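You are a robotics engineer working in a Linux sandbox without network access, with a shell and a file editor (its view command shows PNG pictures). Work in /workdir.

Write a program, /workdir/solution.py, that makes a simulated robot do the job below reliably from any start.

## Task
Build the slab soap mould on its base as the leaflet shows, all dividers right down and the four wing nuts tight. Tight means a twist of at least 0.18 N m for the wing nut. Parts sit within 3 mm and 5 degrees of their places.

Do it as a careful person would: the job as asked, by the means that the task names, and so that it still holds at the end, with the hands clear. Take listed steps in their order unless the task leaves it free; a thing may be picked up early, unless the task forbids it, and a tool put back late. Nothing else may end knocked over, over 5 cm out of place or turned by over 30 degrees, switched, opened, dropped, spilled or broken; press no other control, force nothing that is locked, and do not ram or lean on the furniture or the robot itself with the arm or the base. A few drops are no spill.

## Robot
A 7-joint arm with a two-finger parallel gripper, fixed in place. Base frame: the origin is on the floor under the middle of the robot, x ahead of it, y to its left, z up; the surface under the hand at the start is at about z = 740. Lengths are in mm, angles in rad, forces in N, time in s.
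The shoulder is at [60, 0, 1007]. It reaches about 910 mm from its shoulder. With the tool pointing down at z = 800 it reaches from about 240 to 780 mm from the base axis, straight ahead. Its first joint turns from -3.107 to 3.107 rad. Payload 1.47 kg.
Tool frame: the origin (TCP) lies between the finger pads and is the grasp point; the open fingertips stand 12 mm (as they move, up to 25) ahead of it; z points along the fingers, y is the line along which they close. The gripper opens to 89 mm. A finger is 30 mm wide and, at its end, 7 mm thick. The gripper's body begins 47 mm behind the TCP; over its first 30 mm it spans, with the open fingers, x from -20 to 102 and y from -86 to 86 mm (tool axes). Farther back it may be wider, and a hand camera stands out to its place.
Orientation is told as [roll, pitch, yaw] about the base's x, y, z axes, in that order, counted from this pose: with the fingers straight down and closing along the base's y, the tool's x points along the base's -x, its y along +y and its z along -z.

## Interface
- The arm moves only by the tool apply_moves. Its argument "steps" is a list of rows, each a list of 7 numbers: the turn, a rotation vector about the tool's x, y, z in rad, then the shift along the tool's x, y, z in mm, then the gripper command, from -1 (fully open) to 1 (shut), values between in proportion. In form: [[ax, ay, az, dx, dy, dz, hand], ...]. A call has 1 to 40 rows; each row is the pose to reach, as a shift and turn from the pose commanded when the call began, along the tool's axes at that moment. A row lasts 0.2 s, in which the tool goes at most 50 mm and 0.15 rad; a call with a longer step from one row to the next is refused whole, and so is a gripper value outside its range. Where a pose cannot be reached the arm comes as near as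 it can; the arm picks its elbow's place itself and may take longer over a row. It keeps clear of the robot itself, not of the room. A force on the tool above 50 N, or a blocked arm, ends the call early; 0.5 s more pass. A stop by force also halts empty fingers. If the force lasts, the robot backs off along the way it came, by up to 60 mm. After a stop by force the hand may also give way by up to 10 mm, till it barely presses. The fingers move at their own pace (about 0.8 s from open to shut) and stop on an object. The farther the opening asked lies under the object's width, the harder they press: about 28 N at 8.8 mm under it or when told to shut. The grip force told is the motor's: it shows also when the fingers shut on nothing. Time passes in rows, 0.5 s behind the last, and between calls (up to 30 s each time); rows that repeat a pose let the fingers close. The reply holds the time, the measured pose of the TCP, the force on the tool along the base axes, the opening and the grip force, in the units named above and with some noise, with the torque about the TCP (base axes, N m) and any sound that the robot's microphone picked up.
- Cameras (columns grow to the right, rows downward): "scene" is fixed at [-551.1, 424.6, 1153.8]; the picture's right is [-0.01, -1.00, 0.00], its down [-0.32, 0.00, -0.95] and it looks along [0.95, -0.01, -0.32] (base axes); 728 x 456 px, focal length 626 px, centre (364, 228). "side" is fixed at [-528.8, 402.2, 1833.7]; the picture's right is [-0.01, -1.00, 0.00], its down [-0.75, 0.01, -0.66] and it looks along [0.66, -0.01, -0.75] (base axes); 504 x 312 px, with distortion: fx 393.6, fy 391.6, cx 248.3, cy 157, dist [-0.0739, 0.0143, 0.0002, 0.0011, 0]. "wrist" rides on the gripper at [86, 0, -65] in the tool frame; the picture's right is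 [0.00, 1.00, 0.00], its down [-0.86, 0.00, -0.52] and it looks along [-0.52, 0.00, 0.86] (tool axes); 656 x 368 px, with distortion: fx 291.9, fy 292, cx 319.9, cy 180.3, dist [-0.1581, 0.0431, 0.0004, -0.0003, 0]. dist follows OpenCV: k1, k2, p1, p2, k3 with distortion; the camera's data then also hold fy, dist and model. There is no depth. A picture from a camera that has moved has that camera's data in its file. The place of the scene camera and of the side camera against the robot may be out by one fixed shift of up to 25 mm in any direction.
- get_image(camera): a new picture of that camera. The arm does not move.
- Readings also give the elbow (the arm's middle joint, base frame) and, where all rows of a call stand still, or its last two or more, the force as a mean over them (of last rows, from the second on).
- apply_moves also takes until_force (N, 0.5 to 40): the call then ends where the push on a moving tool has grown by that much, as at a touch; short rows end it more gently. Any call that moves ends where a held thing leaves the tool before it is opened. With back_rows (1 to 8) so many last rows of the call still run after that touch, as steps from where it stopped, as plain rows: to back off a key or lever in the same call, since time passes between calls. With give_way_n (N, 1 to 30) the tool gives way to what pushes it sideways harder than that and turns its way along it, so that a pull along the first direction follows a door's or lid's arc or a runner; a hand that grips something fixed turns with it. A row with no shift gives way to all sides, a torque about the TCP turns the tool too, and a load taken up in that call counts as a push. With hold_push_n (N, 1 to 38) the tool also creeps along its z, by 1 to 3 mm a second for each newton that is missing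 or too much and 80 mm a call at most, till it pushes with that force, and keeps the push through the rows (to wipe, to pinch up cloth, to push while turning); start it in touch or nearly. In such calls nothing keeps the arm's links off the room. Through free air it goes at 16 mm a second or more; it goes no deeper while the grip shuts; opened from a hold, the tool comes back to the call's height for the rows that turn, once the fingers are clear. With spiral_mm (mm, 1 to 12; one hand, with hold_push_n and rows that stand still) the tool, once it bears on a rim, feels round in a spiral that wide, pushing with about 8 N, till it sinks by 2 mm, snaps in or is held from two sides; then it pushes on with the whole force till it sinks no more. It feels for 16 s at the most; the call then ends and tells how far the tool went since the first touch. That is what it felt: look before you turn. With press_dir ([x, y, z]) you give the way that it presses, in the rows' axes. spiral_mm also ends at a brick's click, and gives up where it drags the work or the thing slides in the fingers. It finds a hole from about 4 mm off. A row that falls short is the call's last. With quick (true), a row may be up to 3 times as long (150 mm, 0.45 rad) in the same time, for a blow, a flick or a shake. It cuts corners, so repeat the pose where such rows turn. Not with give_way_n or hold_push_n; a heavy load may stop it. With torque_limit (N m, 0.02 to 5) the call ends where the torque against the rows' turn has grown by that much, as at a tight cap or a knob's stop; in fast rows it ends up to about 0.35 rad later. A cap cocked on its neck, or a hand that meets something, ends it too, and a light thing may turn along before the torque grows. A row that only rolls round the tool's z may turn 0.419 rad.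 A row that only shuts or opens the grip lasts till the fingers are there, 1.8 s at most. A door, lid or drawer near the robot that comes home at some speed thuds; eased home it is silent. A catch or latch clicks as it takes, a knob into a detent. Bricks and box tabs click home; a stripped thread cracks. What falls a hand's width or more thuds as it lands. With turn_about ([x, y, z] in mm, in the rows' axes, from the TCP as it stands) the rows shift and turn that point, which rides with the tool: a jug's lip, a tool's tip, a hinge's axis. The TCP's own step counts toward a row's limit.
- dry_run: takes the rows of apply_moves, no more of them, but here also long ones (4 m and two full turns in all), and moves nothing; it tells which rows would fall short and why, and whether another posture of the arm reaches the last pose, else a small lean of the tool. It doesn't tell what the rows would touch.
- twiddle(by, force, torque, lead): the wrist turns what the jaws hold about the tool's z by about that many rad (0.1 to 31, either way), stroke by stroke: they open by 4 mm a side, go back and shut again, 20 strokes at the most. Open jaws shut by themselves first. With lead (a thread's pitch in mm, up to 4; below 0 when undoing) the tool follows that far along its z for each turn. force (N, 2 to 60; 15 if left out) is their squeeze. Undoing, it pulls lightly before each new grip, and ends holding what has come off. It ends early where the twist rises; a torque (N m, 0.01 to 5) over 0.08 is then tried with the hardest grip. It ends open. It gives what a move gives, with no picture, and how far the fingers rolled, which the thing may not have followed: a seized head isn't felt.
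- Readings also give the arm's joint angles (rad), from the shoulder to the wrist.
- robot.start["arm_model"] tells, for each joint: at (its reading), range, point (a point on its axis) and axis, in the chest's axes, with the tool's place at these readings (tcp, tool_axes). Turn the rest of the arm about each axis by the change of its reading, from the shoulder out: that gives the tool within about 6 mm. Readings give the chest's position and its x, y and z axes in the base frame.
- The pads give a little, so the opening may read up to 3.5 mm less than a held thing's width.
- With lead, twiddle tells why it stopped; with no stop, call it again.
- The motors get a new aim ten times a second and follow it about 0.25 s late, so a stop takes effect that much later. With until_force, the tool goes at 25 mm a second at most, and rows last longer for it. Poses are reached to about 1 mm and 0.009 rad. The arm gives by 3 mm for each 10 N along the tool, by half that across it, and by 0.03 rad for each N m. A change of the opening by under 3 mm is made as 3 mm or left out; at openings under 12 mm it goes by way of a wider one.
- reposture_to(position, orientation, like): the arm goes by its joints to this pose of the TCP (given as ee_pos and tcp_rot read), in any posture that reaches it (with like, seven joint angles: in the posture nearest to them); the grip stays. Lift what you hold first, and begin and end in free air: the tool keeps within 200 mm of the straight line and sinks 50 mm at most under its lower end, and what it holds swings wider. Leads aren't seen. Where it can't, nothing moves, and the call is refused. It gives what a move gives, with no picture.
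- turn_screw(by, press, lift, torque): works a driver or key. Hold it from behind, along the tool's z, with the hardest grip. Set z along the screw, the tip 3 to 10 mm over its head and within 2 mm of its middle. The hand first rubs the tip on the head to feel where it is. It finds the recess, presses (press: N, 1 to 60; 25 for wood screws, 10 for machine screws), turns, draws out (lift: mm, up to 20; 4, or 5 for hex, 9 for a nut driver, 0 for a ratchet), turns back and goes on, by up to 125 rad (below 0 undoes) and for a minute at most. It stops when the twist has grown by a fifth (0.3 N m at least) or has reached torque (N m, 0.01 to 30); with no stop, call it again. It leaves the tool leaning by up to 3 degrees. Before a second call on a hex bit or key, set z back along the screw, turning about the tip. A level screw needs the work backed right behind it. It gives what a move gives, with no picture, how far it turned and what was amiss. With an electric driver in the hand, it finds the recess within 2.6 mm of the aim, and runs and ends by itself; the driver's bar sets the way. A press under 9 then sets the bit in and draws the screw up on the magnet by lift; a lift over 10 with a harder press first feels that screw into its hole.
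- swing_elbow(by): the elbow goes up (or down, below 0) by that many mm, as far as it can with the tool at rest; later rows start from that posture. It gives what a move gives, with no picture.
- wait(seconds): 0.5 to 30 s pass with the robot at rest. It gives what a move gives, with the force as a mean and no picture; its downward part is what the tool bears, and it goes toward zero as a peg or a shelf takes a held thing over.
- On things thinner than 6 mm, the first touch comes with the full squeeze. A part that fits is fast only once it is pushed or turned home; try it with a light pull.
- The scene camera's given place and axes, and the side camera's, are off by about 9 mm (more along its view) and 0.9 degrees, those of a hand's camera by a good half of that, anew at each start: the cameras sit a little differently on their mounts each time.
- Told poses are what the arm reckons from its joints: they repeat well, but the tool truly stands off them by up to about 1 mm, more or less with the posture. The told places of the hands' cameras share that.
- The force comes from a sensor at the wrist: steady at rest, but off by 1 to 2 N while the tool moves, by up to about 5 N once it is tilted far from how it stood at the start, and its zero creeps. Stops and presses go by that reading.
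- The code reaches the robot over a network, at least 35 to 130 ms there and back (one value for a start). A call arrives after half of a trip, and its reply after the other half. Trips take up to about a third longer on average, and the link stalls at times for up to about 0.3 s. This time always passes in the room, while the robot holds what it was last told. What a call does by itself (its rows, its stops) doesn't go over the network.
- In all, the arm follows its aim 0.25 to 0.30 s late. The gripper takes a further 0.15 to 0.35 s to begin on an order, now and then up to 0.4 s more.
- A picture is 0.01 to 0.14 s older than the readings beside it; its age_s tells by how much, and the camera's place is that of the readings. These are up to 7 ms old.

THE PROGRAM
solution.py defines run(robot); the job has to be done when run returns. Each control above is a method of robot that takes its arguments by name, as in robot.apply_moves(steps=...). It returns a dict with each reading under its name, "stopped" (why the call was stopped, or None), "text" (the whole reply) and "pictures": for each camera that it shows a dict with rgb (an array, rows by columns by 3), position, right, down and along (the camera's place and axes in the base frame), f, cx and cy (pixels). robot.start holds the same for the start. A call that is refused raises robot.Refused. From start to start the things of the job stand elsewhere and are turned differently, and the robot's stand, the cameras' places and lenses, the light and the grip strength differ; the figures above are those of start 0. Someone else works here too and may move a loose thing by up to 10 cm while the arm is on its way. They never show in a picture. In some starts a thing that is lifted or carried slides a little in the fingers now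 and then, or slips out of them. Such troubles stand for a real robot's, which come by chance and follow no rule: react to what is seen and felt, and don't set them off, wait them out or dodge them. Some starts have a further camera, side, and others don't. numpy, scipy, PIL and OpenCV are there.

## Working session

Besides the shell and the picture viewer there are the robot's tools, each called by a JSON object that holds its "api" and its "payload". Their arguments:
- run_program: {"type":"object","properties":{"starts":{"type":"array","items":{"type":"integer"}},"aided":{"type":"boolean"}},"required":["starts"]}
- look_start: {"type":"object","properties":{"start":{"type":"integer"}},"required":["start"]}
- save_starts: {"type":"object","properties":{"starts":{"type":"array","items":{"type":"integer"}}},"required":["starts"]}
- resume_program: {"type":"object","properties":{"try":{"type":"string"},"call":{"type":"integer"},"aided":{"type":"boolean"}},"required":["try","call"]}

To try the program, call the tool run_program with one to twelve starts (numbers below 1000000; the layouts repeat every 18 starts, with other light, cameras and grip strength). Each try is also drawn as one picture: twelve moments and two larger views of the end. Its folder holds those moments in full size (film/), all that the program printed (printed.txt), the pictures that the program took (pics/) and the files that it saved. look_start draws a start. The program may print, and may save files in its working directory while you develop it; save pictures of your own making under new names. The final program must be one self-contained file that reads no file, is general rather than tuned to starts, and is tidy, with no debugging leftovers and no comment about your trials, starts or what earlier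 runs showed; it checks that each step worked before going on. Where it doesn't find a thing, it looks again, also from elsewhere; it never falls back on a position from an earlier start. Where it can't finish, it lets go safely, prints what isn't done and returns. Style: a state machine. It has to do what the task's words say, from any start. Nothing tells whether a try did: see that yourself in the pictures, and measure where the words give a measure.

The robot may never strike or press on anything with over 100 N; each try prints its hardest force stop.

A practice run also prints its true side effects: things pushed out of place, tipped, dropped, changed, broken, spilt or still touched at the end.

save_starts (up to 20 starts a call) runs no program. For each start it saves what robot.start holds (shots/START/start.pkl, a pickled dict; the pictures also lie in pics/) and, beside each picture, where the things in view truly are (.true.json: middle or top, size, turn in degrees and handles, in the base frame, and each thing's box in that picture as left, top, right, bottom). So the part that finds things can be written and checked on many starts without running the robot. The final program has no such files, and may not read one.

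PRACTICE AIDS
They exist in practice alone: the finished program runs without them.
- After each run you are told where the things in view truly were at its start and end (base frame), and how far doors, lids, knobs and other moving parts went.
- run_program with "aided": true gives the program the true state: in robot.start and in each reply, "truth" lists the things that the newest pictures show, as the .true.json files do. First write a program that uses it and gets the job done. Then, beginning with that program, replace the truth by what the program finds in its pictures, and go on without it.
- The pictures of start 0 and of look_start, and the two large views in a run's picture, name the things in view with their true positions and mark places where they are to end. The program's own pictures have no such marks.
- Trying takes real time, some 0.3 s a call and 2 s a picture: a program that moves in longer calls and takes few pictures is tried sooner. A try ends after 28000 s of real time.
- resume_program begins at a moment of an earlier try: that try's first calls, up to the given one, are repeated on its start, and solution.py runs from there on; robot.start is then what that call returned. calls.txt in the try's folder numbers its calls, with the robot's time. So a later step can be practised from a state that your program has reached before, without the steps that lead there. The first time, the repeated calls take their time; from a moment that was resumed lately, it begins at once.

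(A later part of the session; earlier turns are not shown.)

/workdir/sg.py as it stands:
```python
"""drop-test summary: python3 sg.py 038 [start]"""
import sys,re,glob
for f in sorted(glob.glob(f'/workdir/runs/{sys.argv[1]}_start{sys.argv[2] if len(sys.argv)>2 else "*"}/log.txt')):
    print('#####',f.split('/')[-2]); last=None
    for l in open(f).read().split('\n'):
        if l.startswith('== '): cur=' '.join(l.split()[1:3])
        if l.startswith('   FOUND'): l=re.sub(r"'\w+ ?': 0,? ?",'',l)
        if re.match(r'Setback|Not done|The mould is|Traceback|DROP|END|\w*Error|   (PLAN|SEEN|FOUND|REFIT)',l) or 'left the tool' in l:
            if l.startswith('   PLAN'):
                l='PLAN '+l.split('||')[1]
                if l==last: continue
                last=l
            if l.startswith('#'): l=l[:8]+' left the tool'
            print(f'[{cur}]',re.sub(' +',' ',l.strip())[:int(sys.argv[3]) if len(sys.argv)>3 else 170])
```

{"api": "run_program", "payload": {"starts": [0,1,2,3,4,5], "aided": true}}

```text
start 0: the program ran to its end; ended at 928 s after 643 calls; force stops 0; side effects: none; picture: runs/038_start0/film.png
truly, at the start (base frame, mm): mould base middle [361.0, 449.0, 791.0], turned -33.0 degrees; side board middle [170.0, 551.0, 765.0], turned -136.0 degrees; end board middle [138.0, 655.0, 765.0], turned -137.0 degrees; clamp bar middle [183.0, 356.0, 747.0], turned -139.0 degrees; side board middle [129.0, 591.0, 765.0], turned -137.0 degrees; end board middle [110.0, 711.0, 765.0], turned -123.0 degrees; clamp bar middle [366.0, 175.0, 747.0], turned 46.0 degrees; long divider middle [609.0, 194.0, 779.0], turned 42.0 degrees; long divider middle [631.0, 170.0, 779.0], turned 42.0 degrees; cross divider middle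 [523.0, 289.0, 779.0], turned 42.0 degrees; cross divider middle [545.0, 265.0, 779.0], turned 42.0 degrees; cross divider middle [566.0, 241.0, 779.0], turned 42.0 degrees; cross divider middle [588.0, 217.0, 779.0], turned 42.0 degrees; wing nut middle [378.0, 73.0, 748.0], turned 5.0 degrees; wing nut middle [472.0, 20.0, 748.0], turned -73.0 degrees; wing nut middle [500.0, 82.0, 750.0], turned 37.0 degrees
truly, at the end (base frame, mm): mould base middle [254.0, 419.0, 800.0], turned 1.0 degrees; side board middle [84.0, 380.0, 790.0], turned -25.0 degrees; end board middle [138.0, 655.0, 765.0], turned -137.0 degrees; clamp bar middle [181.0, 357.0, 748.0], turned -139.0 degrees; side board middle [256.0, 330.0, 820.0], turned 1.0 degrees; end board middle [110.0, 711.0, 765.0], turned -123.0 degrees; clamp bar middle [366.0, 175.0, 747.0], turned 46.0 degrees; long divider middle [609.0, 194.0, 779.0], turned 42.0 degrees; long divider middle [631.0, 170.0, 779.0], turned 42.0 degrees; cross divider middle [523.0, 289.0, 779.0], turned 42.0 degrees; cross divider middle [545.0, 265.0, 779.0], turned 42.0 degrees; cross divider middle [566.0, 241.0, 779.0], turned 42.0 degrees; cross divider middle [588.0, 217.0, 779.0], turned 42.0 degrees; wing nut middle [378.0, 73.0, 748.0], turned 5.0 degrees; wing nut middle [472.0, 20.0, 748.0], turned -73.0 degrees; wing nut middle [500.0, 82.0, 750.0], turned 37.0 degrees

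start 1: the program ran to its end; ended at 1429 s after 841 calls; force stops 0; side effects: none; picture: runs/038_start1/film.png
truly, at the start (base frame, mm): mould base middle [383.0, 386.0, 791.0], turned -45.0 degrees; side board middle [220.0, 528.0, 765.0], turned -137.0 degrees; end board middle [107.0, 577.0, 765.0], turned -130.0 degrees; clamp bar middle [222.0, 239.0, 747.0], turned 45.0 degrees; side board middle [139.0, 543.0, 765.0], turned -136.0 degrees; end board middle [92.0, 666.0, 765.0], turned -135.0 degrees; clamp bar middle [413.0, 150.0, 747.0], turned 44.0 degrees; long divider middle [614.0, 157.0, 779.0], turned 45.0 degrees; long divider middle [636.0, 134.0, 779.0], turned 45.0 degrees; cross divider middle [523.0, 247.0, 779.0], turned 45.0 degrees; cross divider middle [546.0, 225.0, 779.0], turned 45.0 degrees; cross divider middle [569.0, 202.0, 779.0], turned 45.0 degrees; cross divider middle [591.0, 180.0, 779.0], turned 45.0 degrees; wing nut middle [445.0, 30.0, 748.0], turned -23.0 degrees; wing nut middle [473.0, -14.0, 750.0], turned 30.0 degrees; wing nut middle [532.0, 18.0, 750.0], turned 37.0 degrees
truly, at the end (base frame, mm): mould base middle [383.0, 386.0, 791.0], turned -45.0 degrees; side board middle [319.0, 323.0, 787.0], turned -45.0 degrees; end board middle [464.0, 307.0, 787.0], turned 45.0 degrees; clamp bar middle [478.0, 292.0, 819.0], turned 135.0 degrees; side board middle [446.0, 451.0, 787.0], turned 135.0 degrees; end board middle [302.0, 466.0, 787.0], turned -135.0 degrees; clamp bar middle [288.0, 481.0, 819.0], turned 136.0 degrees; long divider middle [402.0, 406.0, 795.0], turned 136.0 degrees; long divider middle [364.0, 368.0, 795.0], turned 136.0 degrees; cross divider middle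 [337.0, 433.0, 795.0], turned -135.0 degrees; cross divider middle [430.0, 341.0, 795.0], turned 45.0 degrees; cross divider middle [367.0, 403.0, 795.0], turned -135.0 degrees; cross divider middle [399.0, 372.0, 795.0], turned 45.0 degrees; wing nut middle [445.0, 30.0, 748.0], turned -23.0 degrees; wing nut middle [473.0, -14.0, 750.0], turned 30.0 degrees; wing nut middle [532.0, 18.0, 750.0], turned 37.0 degrees

start 2: the program ran to its end; ended at 413 s after 237 calls; force stops 0; side effects: none; picture: runs/038_start2/film.png
truly, at the start (base frame, mm): mould base middle [389.0, 355.0, 791.0], turned -44.0 degrees; side board middle [324.0, 566.0, 765.0], turned -137.0 degrees; end board middle [161.0, 576.0, 765.0], turned -137.0 degrees; clamp bar middle [193.0, 303.0, 747.0], turned 55.0 degrees; side board middle [222.0, 541.0, 765.0], turned -133.0 degrees; end board middle [103.0, 594.0, 765.0], turned -135.0 degrees; clamp bar middle [385.0, 134.0, 747.0], turned 41.0 degrees; long divider middle [650.0, 129.0, 779.0], turned 38.0 degrees; long divider middle [669.0, 104.0, 779.0], turned 38.0 degrees; cross divider middle [571.0, 230.0, 779.0], turned 38.0 degrees; cross divider middle [590.0, 205.0, 779.0], turned 38.0 degrees; cross divider middle [610.0, 180.0, 779.0], turned 38.0 degrees; cross divider middle [630.0, 155.0, 779.0], turned 38.0 degrees; wing nut middle [462.0, 7.0, 750.0], turned 41.0 degrees; wing nut middle [511.0, -39.0, 748.0], turned -129.0 degrees; wing nut middle [515.0, 68.0, 750.0], turned 40.0 degrees
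truly, at the end (base frame, mm): mould base middle [389.0, 355.0, 791.0], turned -44.0 degrees; side board middle [-80.0, 510.0, 765.0], turned -10.0 degrees; end board middle [161.0, 576.0, 765.0], turned -137.0 degrees; clamp bar middle [193.0, 303.0, 747.0], turned 55.0 degrees; side board middle [327.0, 290.0, 787.0], turned -44.0 degrees; end board middle [103.0, 594.0, 765.0], turned -135.0 degrees; clamp bar middle [385.0, 134.0, 747.0], turned 41.0 degrees; long divider middle [650.0, 129.0, 779.0], turned 38.0 degrees; long divider middle [669.0, 104.0, 779.0], turned 38.0 degrees; cross divider middle [571.0, 230.0, 779.0], turned 38.0 degrees; cross divider middle [590.0, 205.0, 779.0], turned 38.0 degrees; cross divider middle [610.0, 180.0, 779.0], turned 38.0 degrees; cross divider middle [630.0, 155.0, 779.0], turned 38.0 degrees; wing nut middle [462.0, 7.0, 750.0], turned 41.0 degrees; wing nut middle [511.0, -39.0, 748.0], turned -129.0 degrees; wing nut middle [515.0, 68.0, 750.0], turned 40.0 degrees

start 3: the program ran to its end; ended at 1506 s after 882 calls; force stops 0; side effects: none; picture: runs/038_start3/film.png
truly, at the start (base frame, mm): mould base middle [394.0, 413.0, 791.0], turned -36.0 degrees; side board middle [229.0, 560.0, 765.0], turned -135.0 degrees; end board middle [179.0, 635.0, 765.0], turned -131.0 degrees; clamp bar middle [158.0, 317.0, 747.0], turned 51.0 degrees; side board middle [146.0, 544.0, 765.0], turned -134.0 degrees; end board middle [47.0, 620.0, 765.0], turned -129.0 degrees; clamp bar middle [363.0, 119.0, 747.0], turned 46.0 degrees; long divider middle [666.0, 199.0, 779.0], turned 34.0 degrees; long divider middle [684.0, 173.0, 779.0], turned 34.0 degrees; cross divider middle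 [594.0, 305.0, 779.0], turned 34.0 degrees; cross divider middle [612.0, 279.0, 779.0], turned 34.0 degrees; cross divider middle [630.0, 252.0, 779.0], turned 34.0 degrees; cross divider middle [648.0, 226.0, 779.0], turned 34.0 degrees; wing nut middle [514.0, 103.0, 750.0], turned 44.0 degrees; wing nut middle [530.0, -19.0, 748.0], turned 45.0 degrees; wing nut middle [461.0, 146.0, 750.0], turned 52.0 degrees
truly, at the end (base frame, mm): mould base middle [394.0, 413.0, 791.0], turned -36.0 degrees; side board middle [341.0, 340.0, 787.0], turned -36.0 degrees; end board middle [302.0, 480.0, 787.0], turned -126.0 degrees; clamp bar middle [286.0, 492.0, 819.0], turned -36.0 degrees; side board middle [447.0, 486.0, 787.0], turned 144.0 degrees; end board middle [487.0, 347.0, 787.0], turned 54.0 degrees; clamp bar middle [503.0, 334.0, 819.0], turned 144.0 degrees; long divider middle [410.0, 435.0, 795.0], turned 144.0 degrees; long divider middle [379.0, 392.0, 795.0], turned -36.0 degrees; cross divider middle [448.0, 374.0, 795.0], turned 54.0 degrees; cross divider middle [377.0, 427.0, 795.0], turned 54.0 degrees; cross divider middle [341.0, 452.0, 795.0], turned 54.0 degrees; cross divider middle [413.0, 401.0, 795.0], turned 54.0 degrees; wing nut middle [514.0, 103.0, 750.0], turned 44.0 degrees; wing nut middle [530.0, -19.0, 748.0], turned 45.0 degrees; wing nut middle [461.0, 146.0, 750.0], turned 52.0 degrees

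start 4: the program ran to its end; ended at 1374 s after 751 calls; force stops 0; side effects: none; picture: runs/038_start4/film.png
truly, at the start (base frame, mm): mould base middle [413.0, 459.0, 791.0], turned -45.0 degrees; side board middle [281.0, 594.0, 765.0], turned -135.0 degrees; end board middle [142.0, 628.0, 765.0], turned -136.0 degrees; clamp bar middle [284.0, 366.0, 747.0], turned 42.0 degrees; side board middle [231.0, 629.0, 765.0], turned -131.0 degrees; end board middle [175.0, 731.0, 765.0], turned -127.0 degrees; clamp bar middle [449.0, 202.0, 747.0], turned 45.0 degrees; long divider middle [723.0, 296.0, 779.0], turned 53.0 degrees; long divider middle [749.0, 276.0, 779.0], turned 53.0 degrees; cross divider middle [621.0, 373.0, 779.0], turned 53.0 degrees; cross divider middle [647.0, 354.0, 779.0], turned 53.0 degrees; cross divider middle [672.0, 334.0, 779.0], turned 53.0 degrees; cross divider middle [698.0, 315.0, 779.0], turned 53.0 degrees; wing nut middle [603.0, 171.0, 750.0], turned 60.0 degrees; wing nut middle [598.0, 38.0, 750.0], turned 48.0 degrees; wing nut middle [613.0, 100.0, 750.0], turned 47.0 degrees
truly, at the end (base frame, mm): mould base middle [413.0, 459.0, 791.0], turned -45.0 degrees; side board middle [349.0, 396.0, 787.0], turned -45.0 degrees; end board middle [332.0, 540.0, 787.0], turned -135.0 degrees; clamp bar middle [284.0, 366.0, 747.0], turned 42.0 degrees; side board middle [476.0, 523.0, 787.0], turned -45.0 degrees; end board middle [493.0, 379.0, 787.0], turned 45.0 degrees; clamp bar middle [449.0, 202.0, 747.0], turned 45.0 degrees; long divider middle [725.0, 294.0, 779.0], turned 53.0 degrees; long divider middle [683.0, 315.0, 825.0], turned 76.0 degrees; cross divider middle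 [622.0, 373.0, 779.0], turned 53.0 degrees; cross divider middle [647.0, 354.0, 779.0], turned 53.0 degrees; cross divider middle [671.0, 335.0, 779.0], turned 52.0 degrees; cross divider middle [698.0, 314.0, 779.0], turned 52.0 degrees; wing nut middle [603.0, 171.0, 750.0], turned 60.0 degrees; wing nut middle [598.0, 38.0, 750.0], turned 48.0 degrees; wing nut middle [613.0, 100.0, 750.0], turned 47.0 degrees

start 5: the program ran to its end; ended at 1625 s after 1070 calls; force stops 0; side effects: none; picture: runs/038_start5/film.png
truly, at the start (base frame, mm): mould base middle [483.0, 57.0, 791.0], turned -83.0 degrees; side board middle [498.0, 278.0, 765.0], turned -179.0 degrees; end board middle [410.0, 388.0, 765.0], turned -179.0 degrees; clamp bar middle [290.0, 137.0, 747.0], turned -2.0 degrees; side board middle [440.0, 327.0, 765.0], turned -177.0 degrees; end board middle [385.0, 446.0, 765.0], turned 171.0 degrees; clamp bar middle [306.0, -113.0, 747.0], turned 172.0 degrees; long divider middle [536.0, -288.0, 779.0], turned 4.0 degrees; long divider middle [538.0, -320.0, 779.0], turned 4.0 degrees; cross divider middle [528.0, -161.0, 779.0], turned 4.0 degrees; cross divider middle [530.0, -192.0, 779.0], turned 4.0 degrees; cross divider middle [532.0, -224.0, 779.0], turned 4.0 degrees; cross divider middle [534.0, -256.0, 779.0], turned 4.0 degrees; wing nut middle [403.0, -218.0, 750.0], turned 2.0 degrees; wing nut middle [324.0, -370.0, 748.0], turned 9.0 degrees; wing nut middle [360.0, -273.0, 750.0], turned 22.0 degrees
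truly, at the end (base frame, mm): mould base middle [483.0, 57.0, 791.0], turned -83.0 degrees; side board middle [573.0, 68.0, 787.0], turned 97.0 degrees; end board middle [470.0, 171.0, 787.0], turned -173.0 degrees; clamp bar middle [499.0, -76.0, 819.0], turned -83.0 degrees; side board middle [394.0, 46.0, 787.0], turned -83.0 degrees; end board middle [497.0, -56.0, 787.0], turned 7.0 degrees; clamp bar middle [468.0, 190.0, 819.0], turned -83.0 degrees; long divider middle [510.0, 60.0, 795.0], turned -83.0 degrees; long divider middle [457.0, 54.0, 795.0], turned 97.0 degrees; cross divider middle [486.0, 35.0, 795.0], turned -173.0 degrees; cross divider middle [492.0, -9.0, 795.0], turned -173.0 degrees; cross divider middle [476.0, 122.0, 795.0], turned 7.0 degrees; cross divider middle [481.0, 79.0, 795.0], turned 7.0 degrees; wing nut middle [403.0, -218.0, 750.0], turned 2.0 degrees; wing nut middle [324.0, -370.0, 748.0], turned 9.0 degrees; wing nut middle [360.0, -273.0, 750.0], turned 22.0 degrees
```

```bash
cd /workdir; python3 sg.py 038 '[024]'
```

```text
##### 038_start0
[64 carry] DROP side board row 22 of 60 at [225. 503. 914.] from [170. 551. 740.]
[70 survey] FOUND ['side board [259. 520. 774.] yaw 84 tilt 89 | err [-0.1 0.7 -0.1] tilt 90'] {}
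[149 choose] PLAN w=50 tips=[60. 3. 25.] dir=[ 0.34 0.94 -0. ] tilt 20->90 aside [-750. 18. 0.]
[149 sight_fallen] SEEN side board [259. 520. 773.] yaw 84 tilt 89 | err [-0.2 0.4 -0. ] tilt 90
[175 carry] #178 rep left the tool
[175 carry] Setback in carry: the arm was stopped on its way (the held thing left the tool; the commanded pose is now the measured one)
[181 survey] Setback in survey: the mould is not to be seen
[181 survey] FOUND ['side board [259. 520. 774.] yaw 84 tilt 89 | err [-189.6 -46.8 -14.5] tilt 4'] {}
[233 survey] Setback in survey: the mould is not to be seen
[233 survey] FOUND ['side board [259. 520. 774.] yaw 84 tilt 89 | err [-189.6 -46.8 -14.5] tilt 4'] {}
[286 survey] Setback in survey: the mould is not to be seen
[286 survey] FOUND ['side board [259. 520. 774.] yaw 84 tilt 89 | err [-189.6 -46.8 -14.5] tilt 4'] {}
[337 survey] Setback in survey: the mould is not to be seen
[337 survey] FOUND ['side board [259. 520. 774.] yaw 84 tilt 89 | err [-189.6 -46.8 -14.5] tilt 4'] {}
[388 survey] Setback in survey: the mould is not to be seen
[388 survey] FOUND ['side board [259. 520. 774.] yaw 84 tilt 89 | err [-189.6 -46.8 -14.5] tilt 4'] {}
[439 survey] Setback in survey: the mould is not to be seen
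[439 survey] FOUND ['side board [259. 520. 774.] yaw 84 tilt 89 | err [-189.6 -46.8 -14.5] tilt 4'] {}
[492 survey] Setback in survey: the mould is not to be seen
[492 survey] FOUND ['side board [259. 520. 774.] yaw 84 tilt 89 | err [-189.6 -46.8 -14.5] tilt 4'] {}
[543 survey] Setback in survey: the mould is not to be seen
[543 survey] FOUND ['side board [259. 520. 774.] yaw 84 tilt 89 | err [-189.6 -46.8 -14.5] tilt 4'] {}
[594 survey] Setback in survey: the mould is not to be seen
[594 survey] FOUND ['side board [259. 520. 774.] yaw 84 tilt 89 | err [-189.6 -46.8 -14.5] tilt 4'] {}
[642 give_up] Not done: 1 x side board, 2 x end board, 2 x long divider, 4 x cross divider, 2 x clamp bar, 4 x wing nut, a side board is 21 mm short of its seat
[642 give_up] END None
##### 038_start2
[100 carry] DROP side board row 17 of 48 at [373. 519. 898.] from [325. 567. 740.]
[107 survey] FOUND ['side board [338. 566. 752.] yaw -177 tilt 90 | err [-0. -1. -1.1] tilt 90'] {}
[157 choose] PLAN w=50 tips=[60. -9. 25.] dir=[ 0. -1. -0.] tilt 0->90 aside [-900. 18. 0.]
[157 sight_fallen] SEEN side board [338. 566. 752.] yaw 3 tilt 90 | err [-0.1 -0.8 0.9] tilt 90
[194 sight_fallen] Setback in sight_fallen: no clear way for the arm
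[194 sight_fallen] SEEN side board [-79. 509. 765.] yaw 170 tilt 0 | err [ 0.7 -0.5 0. ] tilt 180
[199 survey] Setback in survey: no clear way for the arm
[199 survey] FOUND ['side board [-79. 509. 765.] yaw 170 tilt 0 | err [ 0.7 -0.5 0. ] tilt 180'] {}
[204 survey] Setback in survey: no clear way for the arm
[204 survey] FOUND ['side board [-79. 509. 765.] yaw 170 tilt 0 | err [ 0.7 -0.5 0. ] tilt 180'] {}
[209 survey] Setback in survey: no clear way for the arm
[209 survey] FOUND ['side board [-79. 509. 765.] yaw 170 tilt 0 | err [ 0.7 -0.5 0. ] tilt 180'] {}
[214 survey] Setback in survey: no clear way for the arm
[214 survey] FOUND ['side board [-79. 509. 765.] yaw 170 tilt 0 | err [ 0.7 -0.5 0. ] tilt 180'] {}
[219 survey] Setback in survey: no clear way for the arm
[219 survey] FOUND ['side board [-79. 509. 765.] yaw 170 tilt 0 | err [ 0.7 -0.5 0. ] tilt 180'] {}
[224 survey] Setback in survey: no clear way for the arm
[224 survey] FOUND ['side board [-79. 509. 765.] yaw 170 tilt 0 | err [ 0.7 -0.5 0. ] tilt 180'] {}
[229 survey] Setback in survey: no clear way for the arm
[229 survey] FOUND ['side board [-79. 509. 765.] yaw 170 tilt 0 | err [ 0.7 -0.5 0. ] tilt 180'] {}
[234 survey] Setback in survey: no clear way for the arm
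[234 survey] FOUND ['side board [-79. 509. 765.] yaw 170 tilt 0 | err [ 0.7 -0.5 0. ] tilt 180'] {}
[235 give_up] Not done: 1 x side board, 2 x end board, 2 x long divider, 4 x cross divider, 2 x clamp bar, 4 x wing nut
[235 give_up] END None
##### 038_start4
[98 carry] DROP side board row 0 of 37 at [249. 624. 832.] from [230. 630. 741.]
[105 survey] FOUND ['side board [267. 605. 752.] yaw -131 tilt 90 | err [0. 0.8 2. ] tilt 90'] {}
[155 choose] PLAN w=50 tips=[-60. 9. 25.] dir=[ 0. 1. -0.] tilt 0->90 aside [-750. 18. 0.]
[155 sight_fallen] SEEN side board [267. 605. 752.] yaw 49 tilt 89 | err [ 0.2 0.8 -1.8] tilt 90
[172 choose] PLAN w=50 tips=[60. 9. 25.] dir=[ 0. 1. -0.] tilt 1->90 aside [-750. 18. 0.]
[180 carry] Setback in carry: no clear way for the arm
[187 survey] FOUND ['side board [267. 607. 752.] yaw 49 tilt 89 | err [ 0.1 1.1 -1.4] tilt 90'] {}
[227 choose] PLAN w=50 tips=[60. 6. 25.] dir=[ 0.17 0.99 -0. ] tilt 10->90 aside [-750. 18. 0.]
[227 sight_fallen] SEEN side board [267. 606. 752.] yaw 49 tilt 89 | err [ 0.5 0.8 -1.1] tilt 90
[262 sight_fallen] SEEN side board [ 53. 512. 766.] yaw -83 tilt 0 | err [ 1.1 0.6 -0.9] tilt 180
[283 choose] PLAN w=22 tips=[ 0. 0. 12.] dir=[ 0. 0. -1.] tilt 0->0 SEAT
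[293 align] REFIT side board [475. 524. 904.] yaw 135 tilt 0 | err [-1.2 0.3 -1. ] tilt 180
[377 carry] DROP long divider row 17 of 77 at [683. 347. 878.] from [748. 278. 746.]
[384 survey] FOUND ['long divider [683. 317. 826.] yaw -104 tilt 0 | err [ 1.6 0.6 -0.6] tilt 0', 'long divider [725. 296. 779.] yaw -127 tilt 4 | err [1.2 1.1 0.2] tilt 4', 'cross di
[420 choose] PLAN w=4 tips=[ 0. 0. 26.] dir=[ 0. 0. -1.] tilt 0->0 SEAT
[420 sight_fallen] Setback in sight_fallen: the long divider is not where it was
[420 sight_fallen] SEEN long divider [683. 317. 826.] yaw -104 tilt 0 | err [ 1.6 0.6 -0.6] tilt 0
[427 survey] FOUND ['long divider [683. 317. 826.] yaw 76 tilt 0 | err [-1.8 -0.6 -0.6] tilt 0', 'long divider [725. 296. 780.] yaw 53 tilt 4 | err [-1.2 -1.4 -0.4] tilt 4', 'cross di
[463 sight_fallen] Setback in sight_fallen: the long divider is not where it was
[463 sight_fallen] SEEN long divider [683. 317. 826.] yaw 76 tilt 0 | err [-1.8 -0.6 -0.6] tilt 0
[470 survey] FOUND ['long divider [683. 316. 826.] yaw 76 tilt 0 | err [-1.4 -0.4 -0.6] tilt 0', 'long divider [725. 296. 780.] yaw 53 tilt 4 | err [-1. -1.3 -0.6] tilt 4', 'cross div
[506 sight_fallen] Setback in sight_fallen: the long divider is not where it was
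[506 sight_fallen] SEEN long divider [683. 316. 826.] yaw 76 tilt 0 | err [-1.4 -0.4 -0.6] tilt 0
[513 survey] FOUND ['long divider [683. 317. 826.] yaw 76 tilt 0 | err [-1.8 -0.7 -0.5] tilt 0', 'long divider [725. 296. 779.] yaw -127 tilt 4 | err [ 1.1 1.3 -0.3] tilt 4', 'cross d
[539 sight_fallen] Setback in sight_fallen: the long divider is not where it was
[539 sight_fallen] SEEN long divider [683. 317. 826.] yaw 76 tilt 0 | err [-1.8 -0.7 -0.5] tilt 0
[547 survey] FOUND ['long divider [683. 317. 825.] yaw 76 tilt 0 | err [-1.5 -0.6 -0.3] tilt 0', 'long divider [725. 296. 779.] yaw -127 tilt 4 | err [1.1 1.3 0. ] tilt 4', 'cross div
[583 sight_fallen] Setback in sight_fallen: the long divider is not where it was
[583 sight_fallen] SEEN long divider [683. 317. 825.] yaw 76 tilt 0 | err [-1.5 -0.6 -0.3] tilt 0
[590 survey] FOUND ['long divider [683. 317. 825.] yaw 76 tilt 0 | err [-1.5 -0.4 -0.2] tilt 0', 'long divider [725. 295. 779.] yaw -127 tilt 4 | err [ 0.9 1.2 -0.1] tilt 4', 'cross d
[626 sight_fallen] Setback in sight_fallen: the long divider is not where it was
[626 sight_fallen] SEEN long divider [683. 317. 825.] yaw 76 tilt 0 | err [-1.5 -0.4 -0.2] tilt 0
[633 survey] FOUND ['long divider [683. 317. 826.] yaw -104 tilt 0 | err [ 1.5 0.5 -0.7] tilt 0', 'long divider [725. 295. 779.] yaw 53 tilt 4 | err [-0.9 -1.3 -0.3] tilt 4', 'cross d
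[669 sight_fallen] Setback in sight_fallen: the long divider is not where it was
[669 sight_fallen] SEEN long divider [683. 317. 826.] yaw -104 tilt 0 | err [ 1.5 0.5 -0.7] tilt 0
[676 survey] FOUND ['long divider [683. 317. 825.] yaw 76 tilt 0 | err [-1.8 -0.6 -0.3] tilt 0', 'long divider [725. 296. 779.] yaw -127 tilt 4 | err [1.2 1.3 0. ] tilt 4', 'cross div
[702 sight_fallen] Setback in sight_fallen: the long divider is not where it was
[702 sight_fallen] SEEN long divider [683. 317. 825.] yaw 76 tilt 0 | err [-1.8 -0.6 -0.3] tilt 0
[710 survey] FOUND ['long divider [683. 316. 825.] yaw 76 tilt 0 | err [-1.4 -0.6 -0.4] tilt 0', 'long divider [725. 296. 779.] yaw 53 tilt 4 | err [-1. -1.3 -0.1] tilt 4', 'cross div
[746 sight_fallen] Setback in sight_fallen: the long divider is not where it was
[746 sight_fallen] SEEN long divider [683. 316. 825.] yaw 76 tilt 0 | err [-1.4 -0.6 -0.4] tilt 0
[750 give_up] Not done: 2 x long divider, 4 x cross divider, 2 x clamp bar, 4 x wing nut
[750 give_up] END None
```

```bash
cd /workdir && python3 sg.py 038 '[135]' 150
```

```text
##### 038_start1
[92 carry] DROP side board row 3 of 44 at [174. 534. 847.] from [138. 542. 740.]
[99 survey] FOUND ['long divider [635. 133. 779.] yaw -135 tilt 0 | err [-1.7 -0.3 0.2] tilt 0'] {}
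[211 align] Setback in align: the end board has shifted too far in the fingers
[221 survey] FOUND [] {'wing': -1}
[301 carry] DROP long divider row 0 of 61 at [639. 134. 846.] from [635. 133. 746.]
[308 survey] FOUND ['long divider [624. 147. 784.] yaw -135 tilt 35 | err [-2.2 0. -0.7] tilt 36', 'long divider [610. 159. 780.] yaw -135 tilt 7 | err [-1.9 -0.2 
[354 choose] PLAN w=26 tips=[ 0. 6. 50.] dir=[-0. -0. -1.] tilt 35->0 SEAT
[354 sight_fallen] SEEN long divider [624. 147. 782.] yaw -135 tilt 35 | err [-2. 1. 0.9] tilt 36
[372 choose] PLAN w=26 tips=[ 0. 8. 49.] dir=[-0. -0.43 -0.9 ] tilt 10->26 SEAT
[383 align] REFIT long divider [363. 365. 880.] yaw -45 tilt 0 | err [-0.2 0.9 0.7] tilt 0
[400 choose] PLAN w=4 tips=[44. 0. 24.] dir=[ 0. 0. -1.] tilt 7->0 SEAT
[400 sight_fallen] SEEN long divider [610. 158. 778.] yaw -135 tilt 8 | err [-1.9 -0.2 0.7] tilt 8
[416 choose] PLAN w=4 tips=[44. 0. 24.] dir=[ 0. 0. -1.] tilt 8->0 SEAT
[427 align] REFIT long divider [400. 405. 880.] yaw -44 tilt 0 | err [-0.9 1.1 0.7] tilt 0
[444 choose] PLAN w=4 tips=[ 0. 0. 26.] dir=[ 0. 0. -1.] tilt 0->0 SEAT
[444 sight_fallen] SEEN cross divider [522. 246. 778.] yaw -135 tilt 0 | err [-1.2 -0.1 0.8] tilt 0
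[461 sight_fallen] SEEN cross divider [590. 179. 778.] yaw -135 tilt 0 | err [-1.7 -0.3 0.5] tilt 0
[480 choose] PLAN w=4 tips=[ 0. 0. 26.] dir=[ 0. 0. -1.] tilt 1->0 SEAT
[480 sight_fallen] SEEN cross divider [568. 201. 778.] yaw -135 tilt 0 | err [-1.6 0.5 0.7] tilt 0
[498 sight_fallen] SEEN cross divider [545. 223. 778.] yaw -135 tilt 0 | err [-1.9 -0.2 0.6] tilt 0
[516 choose] PLAN w=4 tips=[ 0. 0. 26.] dir=[ 0. 0. -1.] tilt 0->0 SEAT
[527 align] REFIT cross divider [397. 369. 880.] yaw -135 tilt 0 | err [-1.4 -0.1 0.7] tilt 0
[554 align] REFIT cross divider [428. 339. 881.] yaw -135 tilt 1 | err [-1.4 -0.6 -0.4] tilt 1
[581 align] REFIT cross divider [366. 401. 881.] yaw 45 tilt 1 | err [0.9 0.9 0.1] tilt 0
[606 carry] DROP cross divider row 3 of 64 at [524. 246. 873.] from [522. 246. 745.]
[613 survey] FOUND ['cross divider [525. 243. 780.] yaw -135 tilt 8 | err [-1.9 -0.4 -1. ] tilt 8'] {}
[660 choose] PLAN w=4 tips=[ 0. 0. 26.] dir=[ 0. 0. -1.] tilt 8->0 SEAT
[660 sight_fallen] SEEN cross divider [525. 244. 778.] yaw -135 tilt 8 | err [-1.8 -0.3 0.8] tilt 8
[688 align] REFIT cross divider [335. 432. 880.] yaw 45 tilt 0 | err [1. 0.3 0.7] tilt 0
[763 carry] DROP clamp bar row 18 of 74 at [383. 184. 873.] from [412. 149. 740.]
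[770 survey] FOUND [] {}
[841 choose] END choose
##### 038_start3
[136 carry] DROP end board row 20 of 69 at [228. 554. 861.] from [ 47. 620. 740.]
[143 survey] FOUND [] {}
[256 carry] DROP long divider row 5 of 83 at [656. 211. 863.] from [665. 199. 746.]
[263 survey] FOUND ['long divider [684. 177. 762.] yaw 38 tilt 90 | err [-0.1 -0.9 -0.2] tilt 90'] {}
[315 choose] PLAN w=46 tips=[44. 0. 22.] dir=[ 0. -1. -0.] tilt 0->0 aside [-742. 153. 2.]
[315 sight_fallen] SEEN long divider [684. 177. 762.] yaw 38 tilt 90 | err [-0.3 -0.8 0.1] tilt 90
[342 sight_fallen] SEEN long divider [110. 504. 743.] yaw 38 tilt 90 | err [ 0.7 -0.6 0. ] tilt 90
[359 choose] PLAN w=26 tips=[ 0. 9. 46.] dir=[-0. -0.82 -0.57] tilt 35->55 SEAT
[379 align] REFIT long divider [408. 435. 881.] yaw 144 tilt 0 | err [-0.7 0.2 -0.3] tilt 0
[408 carry] DROP cross divider row 18 of 97 at [499. 350. 931.] from [594. 306. 746.]
[414 survey] FOUND ['cross divider [579. 316. 762.] yaw -139 tilt 90 | err [-0.5 -0.9 -0.2] tilt 90', 'cross divider [611. 276. 780.] yaw 35 tilt 8 | err [ 0.2 -0.
[464 choose] PLAN w=4 tips=[ 0. 0. 26.] dir=[ 0. 0. -1.] tilt 8->0 SEAT
[464 sight_fallen] SEEN cross divider [610. 276. 780.] yaw 35 tilt 8 | err [ 0.3 -0.7 -0.8] tilt 8
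[494 align] REFIT cross divider [378. 427. 881.] yaw 54 tilt 0 | err [-0.2 -0.7 -1.3] tilt 0
[572 choose] PLAN w=46 tips=[50. 0. 22.] dir=[ 0. -1. -0.] tilt 1->0 aside [-672. 107. 2.]
[572 sight_fallen] SEEN cross divider [580. 314. 762.] yaw -139 tilt 90 | err [-0.1 -1.3 -0.1] tilt 90
[589 choose] PLAN w=30 tips=[ 0. 6. 46.] dir=[-0. -0.93 -0.36] tilt 21->69 SEAT
[602 align] REFIT cross divider [451. 373. 881.] yaw -126 tilt 4 | err [-0.9 0.4 -0.6] tilt 6
[701 grasp] #707 app left the tool
[701 grasp] Setback in grasp: the clamp bar has left the fingers
[711 survey] FOUND ['clamp bar [158. 317. 748.] yaw 141 tilt 0 | err [-0.1 -0.4 -0.6] tilt 0'] {}
[758 choose] PLAN w=40 tips=[0. 0. 2.] dir=[ 0. 0. -1.] tilt 0->0 SEAT
[758 sight_fallen] SEEN clamp bar [158. 317. 748.] yaw 141 tilt 0 | err [-0.1 -0.5 -0.9] tilt 0
[782 align] REFIT clamp bar [285. 490. 887.] yaw 53 tilt 0 | err [-0.1 -0.4 0.2] tilt 0
[804 carry] DROP clamp bar row 1 of 104 at [380. 138. 832.] from [366. 122. 740.]
[811 survey] FOUND [] {}
[882 choose] END choose
##### 038_start5
[64 carry] DROP side board row 2 of 61 at [491. 257. 842.] from [498. 278. 740.]
[71 survey] FOUND [] {}
[272 carry] DROP long divider row 26 of 56 at [ 541. -117. 896.] from [ 535. -289. 746.]
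[278 survey] FOUND ['long divider [ 504. -115. 806.] yaw 54 tilt 88 | err [ 0.9 0.3 -0.6] tilt 88', 'cross divider [ 528. -163. 780.] yaw -176 tilt 5 | err [-1. 0.
[320 choose] PLAN w=26 tips=[-0. -9. 46.] dir=[ 0. 0.82 -0.57] tilt 33->55 SEAT
[320 sight_fallen] SEEN long divider [ 504. -115. 806.] yaw 54 tilt 88 | err [ 0.8 -0.3 -0.5] tilt 88
[353 align] REFIT long divider [504. 60. 882.] yaw -83 tilt 0 | err [-0.4 0.8 0.2] tilt 1
[372 choose] PLAN w=4 tips=[54. 0. 35.] dir=[ 0. 0. -1.] tilt 5->0 SEAT
[372 sight_fallen] SEEN cross divider [ 528. -163. 779.] yaw -177 tilt 4 | err [-0.9 0.1 0.2] tilt 5
[388 choose] PLAN w=4 tips=[54. 0. 35.] dir=[ 0. 0. -1.] tilt 4->0 SEAT
[388 sight_fallen] SEEN cross divider [ 530. -190. 779.] yaw -177 tilt 4 | err [-0.1 -0.3 0. ] tilt 4
[413 carry] DROP cross divider row 19 of 40 at [512. -63. 898.] from [ 530. -193. 746.]
[419 survey] FOUND ['cross divider [ 528. -163. 779.] yaw -177 tilt 4 | err [-1. 0. -0.3] tilt 5', 'cross divider [506. -64. 822.] yaw -173 tilt 21 | err [-0.3 0.2
[467 choose] PLAN w=4 tips=[ 0. 0. 26.] dir=[ 0.34 0. -0.94] tilt 3->20 SEAT
[467 sight_fallen] SEEN cross divider [506. -64. 821.] yaw -173 tilt 21 | err [-0.4 0.2 -0.4] tilt 21
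[494 align] REFIT cross divider [491. -8. 881.] yaw 7 tilt 0 | err [0.4 0.2 0.4] tilt 0
[511 choose] PLAN w=4 tips=[ 0. 0. 26.] dir=[ 0. 0. -1.] tilt 4->0 SEAT
[511 sight_fallen] SEEN cross divider [ 528. -163. 779.] yaw -177 tilt 4 | err [-0.9 0.1 0.2] tilt 5
[537 align] REFIT cross divider [480. 34. 885.] yaw -173 tilt 1 | err [-6.9 -0.6 -3.6] tilt 0
[614 align] REFIT cross divider [486. 34. 882.] yaw -173 tilt 1 | err [-5.7 -0.7 -4.9] tilt 2
[712 align] REFIT cross divider [482. 32. 881.] yaw -173 tilt 0 | err [-6.4 -1.1 -4.7] tilt 2
[714 enter] Setback in enter: the cross divider does not enter its seat
[807 survey] FOUND ['cross divider [ 534. -163. 779.] yaw 3 tilt 8 | err [ 1.2 0.3 -0.3] tilt 8'] {}
[856 choose] PLAN w=4 tips=[ 0. 0. 26.] dir=[ 0. 0. -1.] tilt 8->0 SEAT
[856 sight_fallen] SEEN cross divider [ 534. -163. 779.] yaw 3 tilt 8 | err [1. 0.2 0.3] tilt 8
[883 align] REFIT cross divider [486. 35. 881.] yaw -174 tilt 0 | err [ 0.5 0.2 -2.8] tilt 0
[968 carry] DROP clamp bar row 24 of 91 at [360. 74. 906.] from [289. 136. 740.]
[975 survey] FOUND [] {}
[1070 choose] END choose
```

```bash
cd /workdir && grep -n -A14 "^== 211 align" runs/038_start1/log.txt | cut -c1-200 | head -12; grep -A12 "^== 537 align" runs/038_start5/log.txt | cut -c1-200 | head -9; grep -B12 "^== 537 align" runs/038_start5/log.txt | cut -c1-220; ls runs/038_start2/*.pkl runs/038_start4/*.pkl | xargs -n1 basename | tr '\n' ' ' | cut -c1-1500; grep -B14 "^== 194 sight" runs/038_start2/log.txt | cut -c1-250
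```

```text
184:== 211 align end board t=369 real=421
185-   fit end boardx1 0.36 [0.03 -0.05 -0.03 | 0 0 -0]
186-   fit end boardx1 0.56 [-0.88 -0.02 0.09 | 0 24 1]
187-   fit end boardx1 0.56 [-0.02 -0.03 0.04 | 0 1 1]
188-Setback in align: the end board has shifted too far in the fingers
189-   HELD end board true-model [-1.3 -1.3  0.4] tilt 0 0.2 
190-== 213 recover end board t=371 real=422
191-TRUTH [('mould base', [383.0, 386.0, 791.0], -45.0, 0), ('side board', [320.0, 323.0, 787.0], -45.0, 0), ('end board', [463.0, 306.0, 787.0], 46.0, 0), ('clamp bar', [222.0, 239.0, 747.0], 45.0, 0
192-== 215 carry end board t=372 real=423
193-#216 repost n=0  t=374 (0.5) p=[265.3, 431.0, 934.0] r=[0.002, 0.002, 0.79] F=[0.3, -0.2, -0.5] M=[-0.01, 0.07, -0.01] w=12.0 27.9 q=[ 1.16  0.06 -0.04  2.07  0.    1.01 -2.81] 
194-#217 repost n=0  t=376 (1.0) p=[58.6, 628.1, 842.7] r=[0.0, -0.002, 0.789] F=[0.2, -0.3, -0.6] M=[0.01, 0.06, -0.01] w=12.0 27.9 q=[ 1.59  0.66 -0.02  1.48  0.01  1.01 -2.37] 
195-== 217 set_down end board t=376 real=425
== 537 align cross divider t=858 real=824
   fit cross dividerx1 0.72 [-0.21 0.45 0.08 | 2 0 -0]
   fit cross dividerx1 0.73 [6.74 0.60 3.60 | -1 -16 0]
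   fit cross dividerx1 0.77 [0.33 0.06 0.68 | -0 -6 1]
   fit basex8 0.71 [-0.00 -0.32 0.00 | -0 0 5]
   fit basex8 0.93 [-0.00 0.00 0.00 | 0 -0 -0]
   REFIT cross divider [480.  34. 885.] yaw -173 tilt 1 | err [-6.9 -0.6 -3.6] tilt 0
   HELD cross divider true-model [-0.8  0.5  0.9] tilt 0 0.1 
== 539 enter cross divider t=859 real=826
== 527 approach cross divider t=842 real=816
#528 apply_ n=2  t=845 (0.5) p=[515.6, -133.6, 940.7] r=[-0.002, 0.103, -1.18] F=[0.7, -1.1, 0.2] M=[0.14, 0.08, 0.01] w=15.2 0.0 q=[-0.38  0.09  0.06  2.    0.08  1.12 -2.32] joints allow a turn about the tool's z of: [
#529 repost n=0  t=848 (0.6) p=[528.8, -169.3, 861.3] r=[-0.075, -0.006, -3.082] F=[0.3, -0.7, 0.5] M=[0.09, 0.03, 0.01] w=15.2 0.0 q=[-0.35  0.25 -0.02  2.04  0.09  0.89 -0.49] 
   fit cross dividerx1 0.76 [-0.17 0.14 0.02 | 5 -1 1]
== 531 grasp cross divider t=849 real=817
#532 apply_ n=2  t=850 (0.3) p=[528.6, -166.8, 834.5] r=[-0.075, -0.004, -3.08] F=[0.3, -1.0, 0.8] M=[0.13, 0.02, 0.01] w=15.2 0.1 q=[-0.35  0.29 -0.02  2.07  0.1   0.82 -0.5 ] joints allow a turn about the tool's z of: 
#533 apply_ n=8 {'until_force': 5} t=852 (0.5) p=[528.2, -164.7, 796.3] r=[-0.075, -0.004, -3.08] F=[0.6, -1.0, 0.8] M=[0.11, 0.07, 0.01] w=15.2 0.1 q=[-0.35  0.36 -0.01  2.1   0.11  0.72 -0.5 ] joints allow a turn about
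#534 apply_ n=2  t=854 (0.6) p=[528.3, -164.2, 796.5] r=[-0.071, -0.002, -3.081] F=[0.2, -0.1, 0.8] M=[0.09, 0.02, 0.01] w=4.0 25.4 q=[-0.35  0.36 -0.01  2.1   0.11  0.71 -0.5 ] joints allow a turn about the tool's z of:
#535 apply_ n=6  t=855 (0.8) p=[528.5, -164.0, 861.4] r=[-0.071, -0.002, -3.082] F=[0.4, -0.8, 0.2] M=[0.09, 0.03, 0.0] w=4.0 25.7 q=[-0.34  0.24 -0.02  2.06  0.09  0.88 -0.48] joints allow a turn about the tool's z of: 
== 535 carry cross divider t=855 real=819
#536 repost n=0  t=857 (0.8) p=[507.8, -64.2, 982.2] r=[-0.071, 0.0, -3.081] F=[0.3, -1.3, 0.2] M=[0.16, 0.02, 0.0] w=4.0 25.4 q=[-0.23 -0.05  0.06  2.05  0.08  1.16 -0.27] 
#537 repost n=0  t=858 (3.6) p=[486.1, 35.4, 897.9] r=[-0.001, 0.0, -3.023] F=[0.1, -1.1, 0.7] M=[0.15, 0.0, 0.01] w=4.0 25.4 q=[-0.11 -0.05  0.19  2.31  0.02  0.88 -0.05] 
== 537 align cross divider t=858 real=824
job0051_choose.pkl job0056_grasp.pkl job0065_align.pkl job0088_choose.pkl job0094_grasp.pkl job0104_recover.pkl job0107_survey.pkl job0157_choose.pkl job0174_choose.pkl job0179_grasp.pkl job0190_set_down.pkl job0196_recover.pkl job0199_survey.pkl job0201_recover.pkl job0204_survey.pkl job0206_recover.pkl job0209_survey.pkl job0211_recover.pkl job0214_survey.pkl job0216_recover.pkl job0219_survey.pkl job0221_recover.pkl job0224_survey.pkl job0226_recover.pkl job0229_survey.pkl job0231_recover.pkl job0234_survey.pkl job0056_choose.pkl job0061_grasp.pkl job0070_align.pkl job0087_choose.pkl job0092_grasp.pkl job0102_recover.pkl job0105_survey.pkl job0155_choose.pkl job0172_choose.pkl job0176_grasp.pkl job0181_recover.pkl job0183_set_down.pkl job0187_survey.pkl job0227_choose.pkl job0245_choose.pkl job0249_grasp.pkl job0258_set_down.pkl job0283_choose.pkl job0287_grasp.pkl job0293_align.pkl job0308_choose.pkl job0313_grasp.pkl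 job0322_align.pkl job0341_choose.pkl job0347_grasp.pkl job0355_align.pkl job0366_choose.pkl job0371_grasp.pkl job0381_recover.pkl job0384_survey.pkl job0420_choose.pkl job0425_recover.pkl job0427_survey.pkl job0463_choose.pkl job0468_recover.pkl job0470_survey.pkl job0506_choose.pkl job0511_recover.pkl job0513_survey.pkl job0539_choose.pkl job0545_recover.pkl job0547_survey.pkl job0583_choose.pkl job0588_recover.pkl job0590_survey.pkl job0626_choose.pkl job0631_recover.pkl job0633_survey.pkl job0669_choose.pkl job0674_recover.pkl job0676_survey.pkl job0702_c
#183 apply_ n=6  t=310 (0.9) p=[397.7, 569.1, 830.8] r=[-0.003, 0.001, 0.065] F=[0.0, -0.7, -1.9] M=[0.07, -0.09, -0.01] w=49.9 23.5 q=[ 1.01  0.81  0.03  1.25 -0.03  1.08 -2.15] joints allow a turn about the tool's z of: [5.585, -1.047]
== 183 carry side board t=310 real=415
#184 repost n=0  t=324 (4.9) p=[128.3, 536.7, 950.7] r=[-0.002, 0.002, 0.065] F=[-0.3, -0.8, -2.3] M=[0.09, -0.13, -0.01] w=49.9 23.5 q=[ 1.37  0.25  0.08  1.77 -0.02  1.12 -1.75] 
#185 repost n=0  t=326 (1.0) p=[140.2, 463.8, 870.1] r=[-0.678, -0.31, 0.968] F=[0.0, 0.0, -1.5] M=[0.09, 0.0, -0.01] w=49.9 23.9 q=[ 1.41  0.34  0.32  2.   -0.81  1.29 -1.85] 
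#186 repost n=0  t=327 (0.8) p=[82.3, 504.2, 873.8] r=[-1.255, -0.19, 1.993] F=[-0.5, -0.2, -1.7] M=[0.09, 0.05, -0.02] w=49.9 23.9 q=[ 1.45  0.42  0.55  2.23 -1.6   1.44 -1.94] 
#187 reposture_to REFUSED it found no way there; nothing moved [-141.  506.  895.] [ 1.47  0.5   0.8   2.47 -2.39  1.6  -2.03] from [1.452, 0.415, 0.545, 2.234, -1.599, 1.436, -1.941]
#188 apply_ n=20  t=332 (2.1) p=[-95.8, 517.9, 890.4] r=[-1.529, -0.023, 2.801] F=[-0.2, -0.1, -1.8] M=[0.03, 0.11, -0.03] w=49.9 24.0 q=[ 1.56  0.45  0.67  2.42 -2.23  1.54 -2.  ] joints allow a turn about the tool's z of: [5.76, 0.0]
#189 apply_ n=4  t=334 (0.9) p=[-141.4, 505.0, 894.8] r=[-1.569, 0.001, 2.967] F=[0.3, -0.7, -1.5] M=[0.01, 0.1, 0.06] w=49.9 23.9 q=[ 1.46  0.5   0.82  2.47 -2.39  1.6  -2.04] joints allow a turn about the tool's z of: [5.76, 0.0]
#190 repost n=0  t=335 (0.6) p=[-142.0, 506.0, 809.3] r=[-1.572, 0.002, 2.965] F=[-0.4, -0.4, -1.7] M=[-0.02, 0.11, -0.06] w=49.9 23.9 q=[ 1.48  0.87  0.75  2.39 -2.6   1.85 -2.05] 
== 190 set_down side board t=335 real=443
#191 apply_ n=8 {'until_force': 4} t=337 (1.1) p=[-140.9, 506.1, 773.4] r=[-1.572, 0.003, 2.965] F=[-0.6, -0.2, -2.1] M=[0.04, 0.1, -0.08] w=49.9 23.8 q=[ 1.54  0.97  0.67  2.33 -2.64  1.89 -2.02] joints allow a turn about the tool's z of: [5.411, -1
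#192 apply_ n=11 {'until_force': 3} t=340 (0.9) p=[-141.3, 506.5, 765.1] r=[-1.574, 0.004, 2.965] F=[-0.2, -0.1, 0.1] M=[0.05, 0.07, -0.02] w=49.9 24.1 q=[ 1.54  1.    0.66  2.31 -2.66  1.9  -2.02] joints allow a turn about the tool's z of: [5.411, -
#193 apply_ n=2  t=341 (0.4) p=[-141.3, 506.5, 765.1] r=[-1.574, 0.004, 2.965] F=[-0.3, -0.1, -0.2] M=[0.04, 0.0, -0.04] w=61.7 0.1 q=[ 1.54  1.    0.66  2.31 -2.66  1.9  -2.02] joints allow a turn about the tool's z of: [5.411, -1.222]
#194 apply_ n=5  t=343 (0.5) p=[-147.6, 467.3, 765.1] r=[-1.574, 0.004, 2.965] F=[-0.2, -0.5, -0.1] M=[0.01, 0.0, -0.02] w=61.7 0.1 q=[ 1.83  0.88  0.5   2.37 -2.4   1.86 -1.83] out of reach, approached as far as the arm can: row 4 (row 4: the arm wo
== 194 sight_fallen side board t=343 real=446
```

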